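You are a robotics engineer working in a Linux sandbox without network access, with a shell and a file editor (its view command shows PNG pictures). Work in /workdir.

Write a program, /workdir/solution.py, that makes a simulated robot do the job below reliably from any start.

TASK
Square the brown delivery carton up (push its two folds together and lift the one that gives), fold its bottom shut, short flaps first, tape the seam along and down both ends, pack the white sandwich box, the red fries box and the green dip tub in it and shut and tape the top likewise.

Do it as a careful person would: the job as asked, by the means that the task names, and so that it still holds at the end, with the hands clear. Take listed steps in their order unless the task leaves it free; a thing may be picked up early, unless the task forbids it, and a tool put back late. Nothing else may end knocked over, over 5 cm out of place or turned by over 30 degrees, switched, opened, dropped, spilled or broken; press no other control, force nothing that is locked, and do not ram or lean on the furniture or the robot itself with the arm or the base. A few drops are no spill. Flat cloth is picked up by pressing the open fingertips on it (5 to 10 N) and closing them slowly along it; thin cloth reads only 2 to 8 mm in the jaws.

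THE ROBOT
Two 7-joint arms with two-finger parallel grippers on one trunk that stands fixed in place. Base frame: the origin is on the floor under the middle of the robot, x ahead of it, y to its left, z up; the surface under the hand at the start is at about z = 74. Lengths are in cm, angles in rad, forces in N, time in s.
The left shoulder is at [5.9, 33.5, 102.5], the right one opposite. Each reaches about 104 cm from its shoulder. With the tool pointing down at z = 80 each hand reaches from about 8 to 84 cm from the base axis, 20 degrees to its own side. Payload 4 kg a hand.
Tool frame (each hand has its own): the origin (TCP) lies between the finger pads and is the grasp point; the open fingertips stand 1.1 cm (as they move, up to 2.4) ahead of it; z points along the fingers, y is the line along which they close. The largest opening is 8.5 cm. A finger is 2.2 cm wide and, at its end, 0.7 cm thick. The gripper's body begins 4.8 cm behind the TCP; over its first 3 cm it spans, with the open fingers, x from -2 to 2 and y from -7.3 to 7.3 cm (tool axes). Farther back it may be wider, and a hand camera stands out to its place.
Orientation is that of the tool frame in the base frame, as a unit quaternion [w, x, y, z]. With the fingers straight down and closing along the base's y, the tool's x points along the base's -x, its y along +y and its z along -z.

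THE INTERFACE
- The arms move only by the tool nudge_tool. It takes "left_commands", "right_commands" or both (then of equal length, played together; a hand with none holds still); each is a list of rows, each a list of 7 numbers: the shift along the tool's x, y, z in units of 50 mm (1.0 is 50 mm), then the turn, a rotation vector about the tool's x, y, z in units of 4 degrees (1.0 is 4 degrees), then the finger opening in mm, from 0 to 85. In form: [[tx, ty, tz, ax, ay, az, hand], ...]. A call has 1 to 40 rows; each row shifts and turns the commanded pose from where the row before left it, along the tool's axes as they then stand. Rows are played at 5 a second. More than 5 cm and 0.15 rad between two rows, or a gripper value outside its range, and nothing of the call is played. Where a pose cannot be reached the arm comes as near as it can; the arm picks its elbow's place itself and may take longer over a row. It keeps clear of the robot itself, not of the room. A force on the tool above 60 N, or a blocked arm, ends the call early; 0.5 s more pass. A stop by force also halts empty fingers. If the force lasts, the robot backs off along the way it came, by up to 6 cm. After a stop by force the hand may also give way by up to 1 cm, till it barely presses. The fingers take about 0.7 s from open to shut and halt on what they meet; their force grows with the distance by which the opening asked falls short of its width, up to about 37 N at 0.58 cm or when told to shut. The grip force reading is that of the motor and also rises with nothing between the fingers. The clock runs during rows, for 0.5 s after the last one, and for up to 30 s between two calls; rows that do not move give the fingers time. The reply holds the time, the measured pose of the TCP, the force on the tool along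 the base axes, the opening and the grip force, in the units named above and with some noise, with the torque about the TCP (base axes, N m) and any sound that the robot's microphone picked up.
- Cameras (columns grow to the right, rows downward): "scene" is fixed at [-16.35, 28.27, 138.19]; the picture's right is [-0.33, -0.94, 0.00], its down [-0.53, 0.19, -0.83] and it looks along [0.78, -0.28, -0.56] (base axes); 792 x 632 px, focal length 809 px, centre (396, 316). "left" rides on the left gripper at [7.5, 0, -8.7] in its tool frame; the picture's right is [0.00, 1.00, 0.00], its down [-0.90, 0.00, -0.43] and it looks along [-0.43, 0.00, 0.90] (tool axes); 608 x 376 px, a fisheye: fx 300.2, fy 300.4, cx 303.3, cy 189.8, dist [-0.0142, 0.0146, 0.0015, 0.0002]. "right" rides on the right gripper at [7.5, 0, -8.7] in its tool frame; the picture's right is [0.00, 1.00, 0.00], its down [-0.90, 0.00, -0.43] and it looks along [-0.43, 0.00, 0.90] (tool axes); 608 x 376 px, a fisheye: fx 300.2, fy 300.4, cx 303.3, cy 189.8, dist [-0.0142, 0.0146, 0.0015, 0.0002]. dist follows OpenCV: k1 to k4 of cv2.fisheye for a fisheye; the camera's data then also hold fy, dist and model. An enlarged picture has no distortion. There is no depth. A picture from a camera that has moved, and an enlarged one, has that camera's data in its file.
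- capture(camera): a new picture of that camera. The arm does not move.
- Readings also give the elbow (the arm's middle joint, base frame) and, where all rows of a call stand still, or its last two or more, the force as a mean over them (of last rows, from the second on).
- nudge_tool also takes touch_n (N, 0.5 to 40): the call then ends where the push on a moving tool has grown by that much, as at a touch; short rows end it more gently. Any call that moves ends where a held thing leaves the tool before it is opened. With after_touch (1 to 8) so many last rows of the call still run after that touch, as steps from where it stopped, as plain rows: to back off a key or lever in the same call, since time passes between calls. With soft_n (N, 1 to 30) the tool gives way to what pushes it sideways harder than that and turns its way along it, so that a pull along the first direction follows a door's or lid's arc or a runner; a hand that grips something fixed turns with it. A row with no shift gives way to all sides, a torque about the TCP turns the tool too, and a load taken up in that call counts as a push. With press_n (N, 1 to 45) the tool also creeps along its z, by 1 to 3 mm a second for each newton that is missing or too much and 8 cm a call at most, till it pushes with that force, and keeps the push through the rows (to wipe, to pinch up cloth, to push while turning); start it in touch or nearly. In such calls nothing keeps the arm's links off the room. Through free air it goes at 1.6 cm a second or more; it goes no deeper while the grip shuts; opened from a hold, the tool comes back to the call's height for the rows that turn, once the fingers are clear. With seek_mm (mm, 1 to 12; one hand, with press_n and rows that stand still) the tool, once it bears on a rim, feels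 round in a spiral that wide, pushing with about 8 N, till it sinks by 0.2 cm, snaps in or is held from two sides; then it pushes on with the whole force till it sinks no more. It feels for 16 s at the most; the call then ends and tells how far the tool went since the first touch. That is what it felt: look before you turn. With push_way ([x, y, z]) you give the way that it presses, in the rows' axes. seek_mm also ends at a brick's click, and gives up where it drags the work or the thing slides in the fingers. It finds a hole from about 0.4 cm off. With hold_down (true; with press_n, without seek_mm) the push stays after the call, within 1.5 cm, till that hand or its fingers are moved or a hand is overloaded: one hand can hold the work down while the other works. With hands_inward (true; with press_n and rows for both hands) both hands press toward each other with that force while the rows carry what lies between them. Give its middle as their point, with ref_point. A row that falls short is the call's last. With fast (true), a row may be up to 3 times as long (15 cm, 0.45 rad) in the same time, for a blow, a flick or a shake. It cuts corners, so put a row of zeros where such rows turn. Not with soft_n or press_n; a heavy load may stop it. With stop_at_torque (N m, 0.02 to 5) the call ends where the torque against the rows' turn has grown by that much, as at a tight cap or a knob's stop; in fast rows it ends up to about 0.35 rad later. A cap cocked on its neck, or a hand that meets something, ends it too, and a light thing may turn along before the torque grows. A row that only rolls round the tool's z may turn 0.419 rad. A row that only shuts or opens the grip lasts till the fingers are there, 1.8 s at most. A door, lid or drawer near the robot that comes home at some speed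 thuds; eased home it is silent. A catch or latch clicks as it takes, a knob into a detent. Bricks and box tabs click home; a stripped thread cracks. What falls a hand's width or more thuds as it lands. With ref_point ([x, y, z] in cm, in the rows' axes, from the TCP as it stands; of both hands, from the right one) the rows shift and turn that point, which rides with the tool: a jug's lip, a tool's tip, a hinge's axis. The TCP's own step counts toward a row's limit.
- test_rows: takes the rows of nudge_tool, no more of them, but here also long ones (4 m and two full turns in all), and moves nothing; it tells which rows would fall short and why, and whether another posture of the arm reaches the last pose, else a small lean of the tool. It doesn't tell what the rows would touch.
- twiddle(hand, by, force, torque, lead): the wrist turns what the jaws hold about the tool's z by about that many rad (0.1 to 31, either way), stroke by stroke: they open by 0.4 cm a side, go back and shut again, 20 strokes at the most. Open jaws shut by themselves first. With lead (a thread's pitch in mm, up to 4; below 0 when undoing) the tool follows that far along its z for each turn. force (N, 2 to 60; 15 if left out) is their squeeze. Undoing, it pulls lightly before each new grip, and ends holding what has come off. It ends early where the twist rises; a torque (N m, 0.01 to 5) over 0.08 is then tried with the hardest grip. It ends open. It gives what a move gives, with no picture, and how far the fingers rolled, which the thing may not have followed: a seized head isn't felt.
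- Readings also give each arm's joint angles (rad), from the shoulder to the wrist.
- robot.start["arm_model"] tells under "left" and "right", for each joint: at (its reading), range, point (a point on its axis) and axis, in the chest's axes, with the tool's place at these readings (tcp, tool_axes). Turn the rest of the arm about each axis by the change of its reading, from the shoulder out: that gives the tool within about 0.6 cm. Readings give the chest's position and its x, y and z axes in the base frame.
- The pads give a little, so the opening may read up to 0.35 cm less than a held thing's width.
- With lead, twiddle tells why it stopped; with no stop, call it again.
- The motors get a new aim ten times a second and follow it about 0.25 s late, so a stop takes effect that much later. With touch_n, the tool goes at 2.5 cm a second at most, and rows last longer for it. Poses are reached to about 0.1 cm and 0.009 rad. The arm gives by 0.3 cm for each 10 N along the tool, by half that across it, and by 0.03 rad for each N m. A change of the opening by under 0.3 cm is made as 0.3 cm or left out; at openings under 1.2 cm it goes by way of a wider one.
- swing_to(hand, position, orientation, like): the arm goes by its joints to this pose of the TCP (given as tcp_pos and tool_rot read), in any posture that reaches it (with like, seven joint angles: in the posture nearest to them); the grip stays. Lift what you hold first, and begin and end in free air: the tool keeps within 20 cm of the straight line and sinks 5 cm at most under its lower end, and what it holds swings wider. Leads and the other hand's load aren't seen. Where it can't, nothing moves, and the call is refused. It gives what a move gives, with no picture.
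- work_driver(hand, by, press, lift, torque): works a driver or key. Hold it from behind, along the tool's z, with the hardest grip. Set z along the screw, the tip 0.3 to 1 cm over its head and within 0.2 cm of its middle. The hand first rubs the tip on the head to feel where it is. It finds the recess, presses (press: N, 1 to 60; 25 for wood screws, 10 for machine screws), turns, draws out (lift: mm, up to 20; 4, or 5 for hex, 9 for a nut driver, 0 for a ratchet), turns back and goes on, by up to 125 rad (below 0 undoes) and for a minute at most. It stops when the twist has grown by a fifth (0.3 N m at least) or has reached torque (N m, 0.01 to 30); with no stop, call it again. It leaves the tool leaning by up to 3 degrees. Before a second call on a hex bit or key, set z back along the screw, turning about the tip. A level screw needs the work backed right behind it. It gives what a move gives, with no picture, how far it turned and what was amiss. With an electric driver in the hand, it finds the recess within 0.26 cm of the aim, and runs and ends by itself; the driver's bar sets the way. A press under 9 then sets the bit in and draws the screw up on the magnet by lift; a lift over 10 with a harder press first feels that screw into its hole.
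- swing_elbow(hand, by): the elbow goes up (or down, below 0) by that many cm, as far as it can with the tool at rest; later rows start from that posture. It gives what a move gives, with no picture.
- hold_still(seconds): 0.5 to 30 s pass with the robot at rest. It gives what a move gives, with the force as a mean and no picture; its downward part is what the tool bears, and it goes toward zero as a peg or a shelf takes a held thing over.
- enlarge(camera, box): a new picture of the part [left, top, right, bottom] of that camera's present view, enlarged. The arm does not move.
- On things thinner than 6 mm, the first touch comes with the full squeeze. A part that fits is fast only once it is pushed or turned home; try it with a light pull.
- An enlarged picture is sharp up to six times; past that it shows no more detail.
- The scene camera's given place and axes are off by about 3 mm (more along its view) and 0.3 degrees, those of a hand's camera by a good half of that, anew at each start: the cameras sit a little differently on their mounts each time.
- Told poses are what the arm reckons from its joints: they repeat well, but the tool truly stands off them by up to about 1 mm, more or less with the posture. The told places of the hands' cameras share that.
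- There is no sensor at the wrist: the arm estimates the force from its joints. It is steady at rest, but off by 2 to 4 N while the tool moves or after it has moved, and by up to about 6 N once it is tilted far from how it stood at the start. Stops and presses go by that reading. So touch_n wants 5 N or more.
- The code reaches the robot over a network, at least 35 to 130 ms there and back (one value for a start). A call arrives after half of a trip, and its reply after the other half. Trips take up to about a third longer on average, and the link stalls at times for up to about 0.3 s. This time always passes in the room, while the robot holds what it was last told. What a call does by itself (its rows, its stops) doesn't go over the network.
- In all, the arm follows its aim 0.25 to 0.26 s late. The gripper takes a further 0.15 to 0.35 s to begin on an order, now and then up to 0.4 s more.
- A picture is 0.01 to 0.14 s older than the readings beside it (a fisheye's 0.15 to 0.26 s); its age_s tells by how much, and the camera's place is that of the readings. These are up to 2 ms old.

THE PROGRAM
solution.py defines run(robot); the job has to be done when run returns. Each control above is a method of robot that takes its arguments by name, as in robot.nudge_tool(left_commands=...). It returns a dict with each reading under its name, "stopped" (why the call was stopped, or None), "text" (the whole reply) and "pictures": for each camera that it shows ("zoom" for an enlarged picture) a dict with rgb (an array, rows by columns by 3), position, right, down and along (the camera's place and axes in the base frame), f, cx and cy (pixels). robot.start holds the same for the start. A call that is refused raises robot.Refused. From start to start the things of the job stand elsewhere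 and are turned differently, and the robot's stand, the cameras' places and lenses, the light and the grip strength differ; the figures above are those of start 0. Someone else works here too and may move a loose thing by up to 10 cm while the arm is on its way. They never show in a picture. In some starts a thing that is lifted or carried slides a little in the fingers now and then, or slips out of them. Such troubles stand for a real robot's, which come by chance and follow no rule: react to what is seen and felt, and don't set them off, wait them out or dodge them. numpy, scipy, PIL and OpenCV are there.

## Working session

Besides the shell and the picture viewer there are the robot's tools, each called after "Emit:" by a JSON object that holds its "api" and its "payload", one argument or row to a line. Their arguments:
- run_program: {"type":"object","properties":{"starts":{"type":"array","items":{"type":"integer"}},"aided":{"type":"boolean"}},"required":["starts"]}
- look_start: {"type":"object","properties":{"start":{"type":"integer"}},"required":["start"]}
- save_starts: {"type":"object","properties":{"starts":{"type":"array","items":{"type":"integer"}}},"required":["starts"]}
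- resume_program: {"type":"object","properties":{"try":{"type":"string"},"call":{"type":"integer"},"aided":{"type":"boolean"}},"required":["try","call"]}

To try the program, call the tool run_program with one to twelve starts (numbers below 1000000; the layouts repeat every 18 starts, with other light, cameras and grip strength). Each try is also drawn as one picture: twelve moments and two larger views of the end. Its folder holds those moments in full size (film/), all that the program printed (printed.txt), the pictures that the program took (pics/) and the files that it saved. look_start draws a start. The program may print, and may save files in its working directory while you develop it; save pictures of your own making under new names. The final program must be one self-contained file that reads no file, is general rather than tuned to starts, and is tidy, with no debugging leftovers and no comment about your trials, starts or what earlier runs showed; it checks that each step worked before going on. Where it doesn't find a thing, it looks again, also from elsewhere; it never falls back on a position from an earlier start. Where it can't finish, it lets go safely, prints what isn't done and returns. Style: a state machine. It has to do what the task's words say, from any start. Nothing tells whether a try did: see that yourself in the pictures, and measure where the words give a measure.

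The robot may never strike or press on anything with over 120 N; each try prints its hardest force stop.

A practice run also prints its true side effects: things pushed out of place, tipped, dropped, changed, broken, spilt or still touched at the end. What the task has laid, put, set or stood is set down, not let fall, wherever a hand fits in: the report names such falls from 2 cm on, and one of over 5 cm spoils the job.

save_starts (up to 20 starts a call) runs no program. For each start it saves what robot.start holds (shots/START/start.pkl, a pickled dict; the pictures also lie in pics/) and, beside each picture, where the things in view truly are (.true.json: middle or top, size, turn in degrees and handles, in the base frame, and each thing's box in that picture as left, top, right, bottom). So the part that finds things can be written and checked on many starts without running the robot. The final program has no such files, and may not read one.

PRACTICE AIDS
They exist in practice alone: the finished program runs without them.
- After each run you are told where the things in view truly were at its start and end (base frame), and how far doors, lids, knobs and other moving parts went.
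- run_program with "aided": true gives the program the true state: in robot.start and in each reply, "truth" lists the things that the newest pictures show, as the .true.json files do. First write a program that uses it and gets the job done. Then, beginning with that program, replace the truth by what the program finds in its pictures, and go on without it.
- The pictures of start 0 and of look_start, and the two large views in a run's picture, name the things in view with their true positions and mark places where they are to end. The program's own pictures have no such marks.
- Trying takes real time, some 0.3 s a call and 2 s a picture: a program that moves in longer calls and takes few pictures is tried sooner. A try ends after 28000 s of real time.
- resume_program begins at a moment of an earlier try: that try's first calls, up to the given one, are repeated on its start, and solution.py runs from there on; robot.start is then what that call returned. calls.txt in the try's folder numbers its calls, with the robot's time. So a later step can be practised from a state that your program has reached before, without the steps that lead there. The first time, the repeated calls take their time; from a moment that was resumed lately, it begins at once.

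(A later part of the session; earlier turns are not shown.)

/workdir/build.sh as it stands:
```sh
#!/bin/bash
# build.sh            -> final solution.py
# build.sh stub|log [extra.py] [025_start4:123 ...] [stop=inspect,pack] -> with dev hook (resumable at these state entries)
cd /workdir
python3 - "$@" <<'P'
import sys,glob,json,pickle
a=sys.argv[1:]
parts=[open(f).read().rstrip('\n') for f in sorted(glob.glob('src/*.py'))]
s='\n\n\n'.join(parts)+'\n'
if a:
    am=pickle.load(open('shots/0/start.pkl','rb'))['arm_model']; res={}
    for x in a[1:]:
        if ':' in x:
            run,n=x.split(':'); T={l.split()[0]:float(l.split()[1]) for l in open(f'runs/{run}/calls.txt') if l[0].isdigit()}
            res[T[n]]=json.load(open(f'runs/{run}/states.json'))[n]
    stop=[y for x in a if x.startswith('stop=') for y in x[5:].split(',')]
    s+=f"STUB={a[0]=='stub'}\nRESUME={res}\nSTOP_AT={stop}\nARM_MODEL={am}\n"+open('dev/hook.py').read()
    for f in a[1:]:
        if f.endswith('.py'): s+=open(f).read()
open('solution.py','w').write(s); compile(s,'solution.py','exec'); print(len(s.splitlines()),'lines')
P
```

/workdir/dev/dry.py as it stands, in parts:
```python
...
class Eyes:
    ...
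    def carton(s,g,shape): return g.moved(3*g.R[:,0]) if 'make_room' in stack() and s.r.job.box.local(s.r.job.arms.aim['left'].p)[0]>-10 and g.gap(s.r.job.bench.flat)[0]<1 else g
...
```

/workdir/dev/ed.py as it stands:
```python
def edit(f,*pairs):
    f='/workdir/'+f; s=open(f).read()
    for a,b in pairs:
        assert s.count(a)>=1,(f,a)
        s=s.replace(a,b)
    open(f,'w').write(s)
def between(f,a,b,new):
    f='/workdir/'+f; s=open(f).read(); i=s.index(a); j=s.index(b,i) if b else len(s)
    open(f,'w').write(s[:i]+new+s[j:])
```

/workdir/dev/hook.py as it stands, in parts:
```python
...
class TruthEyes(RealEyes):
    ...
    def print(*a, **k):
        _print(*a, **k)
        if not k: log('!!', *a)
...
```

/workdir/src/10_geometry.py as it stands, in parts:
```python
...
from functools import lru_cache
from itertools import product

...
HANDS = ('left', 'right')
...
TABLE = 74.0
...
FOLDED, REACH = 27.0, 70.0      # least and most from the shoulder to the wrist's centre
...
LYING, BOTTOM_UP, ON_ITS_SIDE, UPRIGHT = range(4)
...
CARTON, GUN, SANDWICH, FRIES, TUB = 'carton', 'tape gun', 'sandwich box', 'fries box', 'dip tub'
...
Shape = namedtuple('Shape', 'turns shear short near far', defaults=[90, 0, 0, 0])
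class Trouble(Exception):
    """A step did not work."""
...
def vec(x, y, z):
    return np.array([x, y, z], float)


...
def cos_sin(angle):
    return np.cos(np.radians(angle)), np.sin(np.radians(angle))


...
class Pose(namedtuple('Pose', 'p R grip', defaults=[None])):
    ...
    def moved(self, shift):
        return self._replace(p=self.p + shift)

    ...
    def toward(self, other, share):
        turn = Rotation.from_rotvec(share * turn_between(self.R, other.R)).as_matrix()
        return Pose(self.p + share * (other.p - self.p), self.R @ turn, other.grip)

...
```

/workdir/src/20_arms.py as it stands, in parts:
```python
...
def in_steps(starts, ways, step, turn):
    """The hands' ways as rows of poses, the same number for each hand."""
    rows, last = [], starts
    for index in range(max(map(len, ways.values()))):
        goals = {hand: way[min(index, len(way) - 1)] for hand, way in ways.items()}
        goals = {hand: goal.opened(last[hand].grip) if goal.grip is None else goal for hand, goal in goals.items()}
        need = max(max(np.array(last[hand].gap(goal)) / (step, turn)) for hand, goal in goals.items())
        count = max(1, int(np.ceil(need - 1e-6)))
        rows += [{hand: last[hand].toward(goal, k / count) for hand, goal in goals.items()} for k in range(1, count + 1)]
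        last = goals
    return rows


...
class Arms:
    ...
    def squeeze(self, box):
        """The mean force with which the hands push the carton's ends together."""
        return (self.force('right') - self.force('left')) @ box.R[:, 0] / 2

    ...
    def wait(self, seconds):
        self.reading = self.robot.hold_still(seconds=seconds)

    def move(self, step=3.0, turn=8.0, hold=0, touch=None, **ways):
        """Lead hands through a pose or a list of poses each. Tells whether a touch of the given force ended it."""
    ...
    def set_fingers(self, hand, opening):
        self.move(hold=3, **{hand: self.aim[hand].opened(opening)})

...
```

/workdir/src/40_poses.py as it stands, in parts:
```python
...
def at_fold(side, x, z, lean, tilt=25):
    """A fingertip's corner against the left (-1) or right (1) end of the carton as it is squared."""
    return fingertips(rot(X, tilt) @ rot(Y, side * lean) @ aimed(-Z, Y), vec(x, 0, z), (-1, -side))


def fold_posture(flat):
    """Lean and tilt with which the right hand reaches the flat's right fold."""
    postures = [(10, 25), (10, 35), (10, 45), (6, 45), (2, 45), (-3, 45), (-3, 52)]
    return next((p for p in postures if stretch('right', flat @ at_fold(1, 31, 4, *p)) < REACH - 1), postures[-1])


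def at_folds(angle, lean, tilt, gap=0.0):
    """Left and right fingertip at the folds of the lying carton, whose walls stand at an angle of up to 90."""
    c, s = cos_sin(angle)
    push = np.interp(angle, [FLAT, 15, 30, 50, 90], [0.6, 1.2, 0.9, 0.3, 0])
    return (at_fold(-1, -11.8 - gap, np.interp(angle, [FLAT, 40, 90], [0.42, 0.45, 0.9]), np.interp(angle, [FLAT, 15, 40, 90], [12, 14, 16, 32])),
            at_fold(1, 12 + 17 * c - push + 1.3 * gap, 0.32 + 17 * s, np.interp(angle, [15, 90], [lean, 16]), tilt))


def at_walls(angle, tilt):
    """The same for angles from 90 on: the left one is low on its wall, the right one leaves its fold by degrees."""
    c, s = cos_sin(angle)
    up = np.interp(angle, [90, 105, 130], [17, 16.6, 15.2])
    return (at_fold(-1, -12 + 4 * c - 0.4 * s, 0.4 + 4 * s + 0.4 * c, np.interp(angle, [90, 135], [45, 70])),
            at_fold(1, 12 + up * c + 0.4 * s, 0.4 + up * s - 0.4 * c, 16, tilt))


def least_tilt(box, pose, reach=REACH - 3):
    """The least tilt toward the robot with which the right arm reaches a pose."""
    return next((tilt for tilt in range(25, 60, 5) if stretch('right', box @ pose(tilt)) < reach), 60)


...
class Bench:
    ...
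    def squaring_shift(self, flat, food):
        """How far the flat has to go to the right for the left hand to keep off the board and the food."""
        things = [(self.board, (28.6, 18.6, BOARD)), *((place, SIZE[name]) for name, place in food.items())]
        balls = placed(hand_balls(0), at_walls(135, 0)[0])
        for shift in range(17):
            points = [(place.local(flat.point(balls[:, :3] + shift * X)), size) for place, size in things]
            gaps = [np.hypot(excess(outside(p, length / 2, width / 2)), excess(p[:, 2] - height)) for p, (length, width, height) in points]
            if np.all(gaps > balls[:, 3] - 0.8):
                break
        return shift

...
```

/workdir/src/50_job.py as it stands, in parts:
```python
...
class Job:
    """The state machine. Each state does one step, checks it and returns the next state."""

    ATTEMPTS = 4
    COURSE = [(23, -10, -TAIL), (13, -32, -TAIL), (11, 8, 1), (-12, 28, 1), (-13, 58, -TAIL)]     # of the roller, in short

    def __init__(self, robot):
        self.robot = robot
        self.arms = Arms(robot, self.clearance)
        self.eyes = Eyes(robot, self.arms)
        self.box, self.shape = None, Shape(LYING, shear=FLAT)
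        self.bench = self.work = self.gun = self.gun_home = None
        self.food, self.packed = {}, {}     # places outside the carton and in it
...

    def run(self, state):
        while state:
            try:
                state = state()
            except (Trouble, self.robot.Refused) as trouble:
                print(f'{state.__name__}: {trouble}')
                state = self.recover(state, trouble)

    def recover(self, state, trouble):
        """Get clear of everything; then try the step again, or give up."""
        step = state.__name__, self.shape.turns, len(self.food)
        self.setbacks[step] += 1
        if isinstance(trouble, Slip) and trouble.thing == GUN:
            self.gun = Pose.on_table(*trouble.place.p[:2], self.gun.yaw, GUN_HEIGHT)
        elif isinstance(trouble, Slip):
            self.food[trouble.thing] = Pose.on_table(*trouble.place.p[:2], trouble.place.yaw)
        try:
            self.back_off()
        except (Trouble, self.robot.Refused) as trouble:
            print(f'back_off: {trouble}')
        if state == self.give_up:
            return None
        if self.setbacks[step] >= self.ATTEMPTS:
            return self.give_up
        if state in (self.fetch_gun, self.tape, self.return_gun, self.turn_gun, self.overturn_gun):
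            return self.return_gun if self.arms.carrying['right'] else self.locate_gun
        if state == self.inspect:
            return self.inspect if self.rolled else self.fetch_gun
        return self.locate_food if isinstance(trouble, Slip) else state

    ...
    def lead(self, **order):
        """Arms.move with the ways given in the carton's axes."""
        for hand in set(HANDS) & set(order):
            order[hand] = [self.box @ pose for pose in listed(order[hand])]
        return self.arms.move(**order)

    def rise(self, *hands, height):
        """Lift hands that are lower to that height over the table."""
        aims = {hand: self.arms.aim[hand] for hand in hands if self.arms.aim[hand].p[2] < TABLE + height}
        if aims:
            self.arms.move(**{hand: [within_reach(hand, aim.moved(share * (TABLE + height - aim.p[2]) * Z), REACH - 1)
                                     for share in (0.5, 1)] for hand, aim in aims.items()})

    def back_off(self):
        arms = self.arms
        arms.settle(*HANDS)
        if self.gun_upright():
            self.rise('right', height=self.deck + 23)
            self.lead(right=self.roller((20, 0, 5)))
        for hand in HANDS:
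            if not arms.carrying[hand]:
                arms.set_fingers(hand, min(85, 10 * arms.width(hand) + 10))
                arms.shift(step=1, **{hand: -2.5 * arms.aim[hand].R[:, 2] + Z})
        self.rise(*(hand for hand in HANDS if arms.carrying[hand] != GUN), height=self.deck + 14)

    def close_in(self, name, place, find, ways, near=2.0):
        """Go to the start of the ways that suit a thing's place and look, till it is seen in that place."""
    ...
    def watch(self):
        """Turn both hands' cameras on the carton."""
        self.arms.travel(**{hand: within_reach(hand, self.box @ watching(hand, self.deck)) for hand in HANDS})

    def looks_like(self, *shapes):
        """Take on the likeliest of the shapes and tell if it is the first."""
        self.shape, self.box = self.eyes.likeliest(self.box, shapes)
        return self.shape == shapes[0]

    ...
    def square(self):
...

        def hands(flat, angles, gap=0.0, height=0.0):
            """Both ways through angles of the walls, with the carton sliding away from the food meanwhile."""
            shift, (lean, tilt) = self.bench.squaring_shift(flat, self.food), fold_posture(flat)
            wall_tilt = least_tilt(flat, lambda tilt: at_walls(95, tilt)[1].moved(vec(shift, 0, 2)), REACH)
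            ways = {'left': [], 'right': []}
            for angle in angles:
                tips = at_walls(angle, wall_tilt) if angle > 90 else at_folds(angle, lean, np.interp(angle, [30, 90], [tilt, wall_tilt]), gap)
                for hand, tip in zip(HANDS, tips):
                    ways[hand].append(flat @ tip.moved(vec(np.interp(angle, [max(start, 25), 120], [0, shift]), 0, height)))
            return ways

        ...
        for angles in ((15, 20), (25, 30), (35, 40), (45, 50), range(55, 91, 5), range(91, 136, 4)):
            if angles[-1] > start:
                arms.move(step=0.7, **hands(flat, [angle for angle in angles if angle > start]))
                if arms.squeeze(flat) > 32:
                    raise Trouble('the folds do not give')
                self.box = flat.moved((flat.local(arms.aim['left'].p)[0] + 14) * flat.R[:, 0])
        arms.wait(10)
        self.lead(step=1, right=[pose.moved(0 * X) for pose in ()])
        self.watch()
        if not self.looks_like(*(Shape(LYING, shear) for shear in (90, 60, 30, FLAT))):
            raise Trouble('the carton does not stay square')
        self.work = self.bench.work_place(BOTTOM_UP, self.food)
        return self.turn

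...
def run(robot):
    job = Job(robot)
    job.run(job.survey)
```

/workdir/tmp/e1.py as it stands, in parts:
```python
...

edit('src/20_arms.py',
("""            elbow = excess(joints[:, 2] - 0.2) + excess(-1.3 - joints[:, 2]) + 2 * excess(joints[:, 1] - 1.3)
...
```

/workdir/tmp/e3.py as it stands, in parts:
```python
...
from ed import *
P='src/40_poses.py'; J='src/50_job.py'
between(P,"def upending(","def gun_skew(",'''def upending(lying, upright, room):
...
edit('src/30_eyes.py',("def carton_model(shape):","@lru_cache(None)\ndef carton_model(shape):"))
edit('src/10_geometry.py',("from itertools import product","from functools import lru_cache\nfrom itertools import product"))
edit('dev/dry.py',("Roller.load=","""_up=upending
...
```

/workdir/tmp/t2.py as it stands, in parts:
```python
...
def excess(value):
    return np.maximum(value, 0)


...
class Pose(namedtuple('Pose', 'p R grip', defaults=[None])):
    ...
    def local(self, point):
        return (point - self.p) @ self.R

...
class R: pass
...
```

```bash
cd /workdir && python3 - <<'P'
import sys; sys.path.insert(0,'dev')
from ed import *
between('src/50_job.py','        def hands(flat, angles, gap=0.0, height=0.0):','        self.watch()\n        if not self.looks_like(*(Shape(LYING, shear) for shear in (90, 60','''        def slid(flat, angle):
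            """The carton's place at an angle of its walls: it slides away from the food as they rise."""
            return flat.moved(np.interp(angle, [max(start, 25), 120], [0, self.bench.squaring_shift(flat, self.food)]) * flat.R[:, 0])

        def wall_tilt(flat):
            return least_tilt(slid(flat, 120), lambda tilt: at_walls(90, tilt, 17)[1].moved(X), REACH)

        def hands(flat, angles, gap=0.0, height=0.0):
            (lean, low), high = fold_posture(flat), wall_tilt(flat)
            ways = {'left': [], 'right': []}
            for angle in angles:
                tips = (at_folds(angle, lean, np.interp(angle, [30, 90], [low, high]), gap) if angle <= 90 else
                        at_walls(angle, high, np.interp(angle, [90, 105, 135], [17, 16.6, 15.8])))
                for hand, tip in zip(HANDS, tips):
                    ways[hand].append(slid(flat, angle) @ tip.moved(height * Z))
            return ways

        def ahead(flat):
            hovers, ways = hands(flat, [start], 1.5, 10), hands(flat, [start, 90, 135])
            return {hand: hovers[hand] + ways[hand] for hand in HANDS}

        flat = self.box = self.close_in(CARTON, self.box, lambda guess: self.eyes.carton(guess, self.shape), ahead)
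        arms.move(step=2, **hands(flat, [start], 1.5, 2.5))
        arms.move(step=1.2, hold=1, **hands(flat, [start], 1.5))
        arms.move(step=0.3, **hands(flat, [start]))
        for angles in ((15, 20), (25, 30), (35, 40), (45, 50), range(55, 91, 5), (91, 95, 100, 105), (110, 115, 120), (125, 130, 135)):
            if angles[-1] > start:
                arms.move(step=0.7, **hands(flat, [angle for angle in angles if angle > start]))
                self.box = slid(flat, angles[-1])
                if arms.squeeze(flat) > 32:
                    raise Trouble('the folds do not give')
        self.shape = Shape(LYING)
        arms.wait(10)
        back = [at_walls(angle, wall_tilt(flat), 15.8)[1] for angle in range(130, 89, -10)]
        self.lead(step=1, right=back + [back[-1].moved(vec(1.5, 0, z)) for z in (0, 3)])
''')
between('src/40_poses.py','def at_walls(angle, tilt):','def least_tilt','''def at_walls(angle, tilt, up):
    """The same for angles from 90 on: the left one is low on its wall, the right one so far up on its own."""
    c, s = cos_sin(angle)
    return (at_fold(-1, -12 + 4 * c - 0.4 * s, 0.4 + 4 * s + 0.4 * c, np.interp(angle, [90, 135], [45, 70])),
            at_fold(1, 12 + up * c + 0.4 * s, 0.4 + up * s - 0.4 * c, 16, tilt))


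''')
edit('src/40_poses.py',('at_walls(135, 0)[0]','at_walls(135, 0, 0)[0]'))
between('src/50_job.py','    def run(self, state):','    def recover','''    def run(self, state):
        for step in count():
            if not state:
                return
            if step == self.STEPS:
                state = self.give_up
            try:
                state = state()
            except (Trouble, self.robot.Refused) as trouble:
                print(f'{state.__name__}: {trouble}')
                state = self.recover(state, trouble)

''')
edit('src/50_job.py',('    ATTEMPTS = 4\n','    ATTEMPTS, STEPS = 5, 100     # at the most: of one step, and in all\n'),
 ('''        except (Trouble, self.robot.Refused) as trouble:
            print(f'back_off: {trouble}')''','''        except (Trouble, self.robot.Refused) as more:
            print(f'back_off: {more}')'''),
 ('''            if not arms.carrying[hand]:
                arms.set_fingers(hand, min(85''','''            if not arms.carrying[hand] and arms.aim[hand].p[2] < TABLE + self.deck + 13:
                arms.set_fingers(hand, min(85'''))
edit('src/10_geometry.py',('from itertools import product','from itertools import count, product'))
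edit('src/20_arms.py',('count = max(1, int(np.ceil(need - 1e-6)))','parts = max(1, int(np.ceil(need - 1e-6)))'),('toward(goal, k / count) for hand, goal in goals.items()} for k in range(1, count + 1)]','toward(goal, k / parts) for hand, goal in goals.items()} for k in range(1, parts + 1)]'))
P
(./dry.sh 0 3 4 8 16 2 5 6 10 > tmp/d1.txt 2>&1 &) ; ./dry.sh 1 7 9 11 12 13 14 15 17 > tmp/d2.txt 2>&1; sleep 20; cat tmp/d1.txt tmp/d2.txt | cut -c1-330
```

```text
== 0  up [38. -5. 12.] -2.2 up [38. -8. 12.] -2.2The carton is packed and taped.
  706s swings 32 102s cpu 21 fold_long l lim 0.1; set_down<return_gun r risk 54.8
== 3 turn: the right arm does not get there
turn: the right arm does not get there
turn: the right arm does not get there
turn: the right arm does not get there
turn: the right arm does not get there
Not done: taping its bottom, packing it, taping its top
  184s swings 17 55s cpu 6 make_room l risk 1.4; square l risk 4.5; rise<back_off r lim 0.1
     short carry<turn r 1.6 1 q[-0.2  1.7  0.  -0.1 -1.1  1.6 -0.5]
     short carry<turn r 1.7 1 q[-0.3  1.7  0.2 -0.2 -1.3  1.6 -0.5]
     short carry<turn r 1.7 1 q[-0.3  1.7  0.2 -0.2 -1.3  1.6 -0.5]
     short carry<turn r 1.7 1 q[-0.3  1.7  0.2 -0.2 -1.3  1.6 -0.5]
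     short carry<turn r 1.7 1 q[-0.3  1.7  0.2 -0.2 -1.3  1.6 -0.5]
== 4 turn: the right arm does not get there
back_off: the right arm does not get there
turn: the right arm does not get there
turn: the right arm does not get there
turn: the right arm does not get there
turn: the right arm does not get there
Not done: taping its bottom, packing it, taping its top
  166s swings 15 49s cpu 6 rise<back_off r lim 0.2
     short carry<turn r 2.0 1 q[-0.3  1.7 -0.8 -0.2 -0.3  1.8 -0.4]
     short rise<back_off r 2.5 5 q[-0.2  1.7 -0.8 -0.6 -0.4  2.  -0.5]
     short carry<turn r 1.9 1 q[-0.4  1.7  0.4 -0.1 -1.5  1.7 -0.4]
     short carry<turn r 1.9 1 q[-0.4  1.7  0.4 -0.1 -1.5  1.7 -0.4]
     short carry<turn r 1.9 1 q[-0.4  1.7  0.4 -0.1 -1.5  1.7 -0.4]
== 8  up [37.  5. 12.] 1.7 up [35.  4. 12.] 1.0The carton is packed and taped.
  714s swings 29 105s cpu 17 fold_long l lim 0.1; set_down<return_gun r risk 54.8
== 16 turn: the right arm does not get there
back_off: the right arm does not get there
turn: the right arm does not get there
back_off: the right arm does not get there
turn: the right arm does not get there
back_off: the right arm does not get there
turn: the right arm does not get there
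back_off: the right arm does not get there
turn: the right arm does not get there
back_off: the right arm does not get there
Not done: taping its bottom, packing it, taping its top
  172s swings 15 49s cpu 4 carry<turn r strain 6.8; carry<turn r lim 0.1; back_off<recover r lim 0.1; rise<back_off r lim 0.2; carry<turn r swingrisk 3.2
     short carry<turn r 1.7 1 q[-0.4  1.7 -0.9 -0.2 -0.2  1.9 -0.4]
     short rise<back_off r 3.0 6 q[-0.3  1.7 -0.9 -0.6 -0.3  2.  -0.5]
     short carry<turn r 1.6 1 q[-0.3  1.7 -1.2 -0.3  0.1  1.8 -0.3]
     short rise<back_off r 3.1 6 q[-0.2  1.6 -1.2 -0.6  0.1  2.  -0.4]
     short carry<turn r 1.6 1 q[-0.3  1.7 -1.2 -0.3  0.1  1.8 -0.3]
== 2  up [37.  3. 12.] 2.2 up [36. -0. 12.] 2.0The carton is packed and taped.
  756s swings 35 113s cpu 20 square l lim 0.1; carry<turn l lim 0.1; fold_long l lim 0.1; set_down<return_gun r risk 54.8
== 5  up [36.  8. 12.] 1.5 up [35.  7. 12.] 1.2The carton is packed and taped.
  714s swings 32 111s cpu 14 carry<turn l lim 0.1; fold_long l lim 0.1; set_down<return_gun r risk 54.8
== 6  up [35.  1. 12.] -1.4 up [36. -0. 12.] -1.4The carton is packed and taped.
  752s swings 34 114s cpu 17 fold_long l lim 0.1; set_down<return_gun r risk 54.8
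== 10  up [37.  3. 12.] 1.4 up [35.  2. 12.] 0.0The carton is packed and taped.
  722s swings 31 113s cpu 13 fold_long l lim 0.1; set_down<return_gun r risk 54.8
== 1  up [ 42. -17.  12.] 0.8 up [ 41. -16.  12.] 0.7The carton is packed and taped.
  828s swings 39 135s cpu 24 watch<square l swingrisk 1.6; set_down<return_gun r risk 54.8
== 7  up [ 43. -21.  12.] 1.3 up [ 39. -19.  12.] 0.9The carton is packed and taped.
  820s swings 42 151s cpu 21 square l strain 0.2; square l sing 0.1; watch<square l swingrisk 1.7; fetch_gun r strain 0.1; tape r sing 0.2; return_gun r sing 0.1; set_down<return_gun r risk 54.8
== 9  up [ 37. -13.  12.] 1.5 up [ 36. -10.  12.] 0.9The carton is packed and taped.
  793s swings 37 128s cpu 21 watch<square l swingrisk 1.2; set_down<return_gun r risk 54.8
== 11  up [38. -1. 12.] -0.0 up [37. -2. 12.] -0.0The carton is packed and taped.
  705s swings 33 105s cpu 16 fold_long l lim 0.1; set_down<return_gun r risk 54.8
== 12  up [37. -7. 12.] 2.0 up [36. -9. 12.] 1.7The carton is packed and taped.
  771s swings 37 132s cpu 16 square l strain 1.1; square l sing 0.2; watch<square l swingrisk 2.2; fold_long l lim 0.1; fetch_gun r strain 0.2; tape r sing 0.2; return_gun r sing 0.2; set_down<return_gun r risk 54.8
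== 13  up [35.  6. 12.] 1.1 up [36.  4. 12.] 2.1The carton is packed and taped.
  750s swings 42 145s cpu 16 set_down<return_gun r risk 54.8
== 14  up [ 38. -12.  12.] 1.0 up [37. -9. 12.] 1.1The carton is packed and taped.
  811s swings 40 141s cpu 18 square l lim 0.2; watch<square l swingrisk 2.1; fetch_gun r strain 0.3; set_down<return_gun r risk 54.8
== 15  up [ 37. -12.  12.] 0.4 up [ 37. -12.  12.] 2.0The carton is packed and taped.
  785s swings 34 109s cpu 19 watch<square l swingrisk 1.5; fetch_gun r strain 0.2; lower<take_handle r sing 0.1; tape r sing 0.2; return_gun r sing 0.2; set_down<return_gun r risk 54.8
== 17  up [36.  5. 12.] 1.9 up [37.  2. 12.] 2.2The carton is packed and taped.
  722s swings 33 112s cpu 17 set_down<return_gun r risk 54.8
```

```bash
cd /workdir && python3 - <<'P'
import sys; sys.path.insert(0,'dev')
from ed import *
between('src/50_job.py','        back = [at_walls(angle, wall_tilt(flat), 15.8)[1]','        self.watch()\n        if not self.looks_like(*(Shape(LYING, shear) for shear in (90, 60','''        self.lead(step=1, right=[at_walls(angle, wall_tilt(flat), 15.8)[1] for angle in range(130, 89, -10)])
        along, back = flat.R[:, 0], excess(flat.local(self.box.p)[0] - 6)
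        arms.move(step=2, left=[arms.aim['left'].moved(shift) for shift in (6 * Z, 9 * Z - (back + 2) * along)])
        arms.move(step=0.7, right=[arms.aim['right'].moved(shift - back * along) for shift in (0 * Z, 1.5 * along, 1.5 * along + 3 * Z)])
        self.box = self.box.moved(-back * along)
''')
P
(./dry.sh 0 3 4 8 16 > tmp/d1.txt 2>&1 &) ; ./dry.sh 6 9 13 17 12 > tmp/d2.txt 2>&1; sleep 5; cat tmp/d1.txt tmp/d2.txt | cut -c1-330; ./build.sh log stop=fold_short
```

```text
== 0  up [38. -5. 12.] -2.2 up [38. -8. 12.] -2.2The carton is packed and taped.
  714s swings 34 105s cpu 20 carry<turn l lim 0.1; fold_long l lim 0.1; set_down<return_gun r risk 54.8
== 3  up [37.  6. 12.] 2.0 up [36. -0. 12.] 1.8The carton is packed and taped.
  742s swings 35 113s cpu 21 make_room l risk 1.4; square l risk 4.5; square l lim 0.2; fold_long l lim 0.1; set_down<return_gun r risk 54.8
== 4  up [35.  7. 12.] 1.3 up [36.  5. 12.] 2.0The carton is packed and taped.
  730s swings 34 121s cpu 18 square l lim 0.1; fold_long l lim 0.1; set_down<return_gun r risk 54.8
== 8  up [37.  5. 12.] 1.7 up [35.  4. 12.] 1.0The carton is packed and taped.
  720s swings 29 106s cpu 21 square l lim 0.1; fold_long l lim 0.1; set_down<return_gun r risk 54.8
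== 16  up [35.  7. 12.] 1.2 up [36.  5. 12.] 2.0The carton is packed and taped.
  738s swings 31 113s cpu 21 set_down<return_gun r risk 54.8
== 6  up [35.  1. 12.] -1.4 up [36. -0. 12.] -1.4The carton is packed and taped.
  756s swings 34 114s cpu 23 fold_long l lim 0.1; set_down<return_gun r risk 54.8
== 9  up [ 37. -13.  12.] 1.5 up [ 36. -10.  12.] 0.9The carton is packed and taped.
  785s swings 32 117s cpu 22 set_down<return_gun r risk 54.8
== 13  up [35.  6. 12.] 1.1 up [36.  4. 12.] 2.1The carton is packed and taped.
  751s swings 40 143s cpu 20 square l lim 0.1; set_down<return_gun r risk 54.8
== 17  up [36.  5. 12.] 1.9 up [37.  2. 12.] 2.2The carton is packed and taped.
  724s swings 33 112s cpu 19 set_down<return_gun r risk 54.8
== 12  up [37. -7. 12.] 2.0 up [36. -9. 12.] 1.7The carton is packed and taped.
  770s swings 35 128s cpu 21 square l strain 1.1; square l sing 0.2; fold_long l lim 0.1; fetch_gun r strain 0.2; tape r sing 0.2; return_gun r sing 0.2; set_down<return_gun r risk 54.8
2002 lines
```

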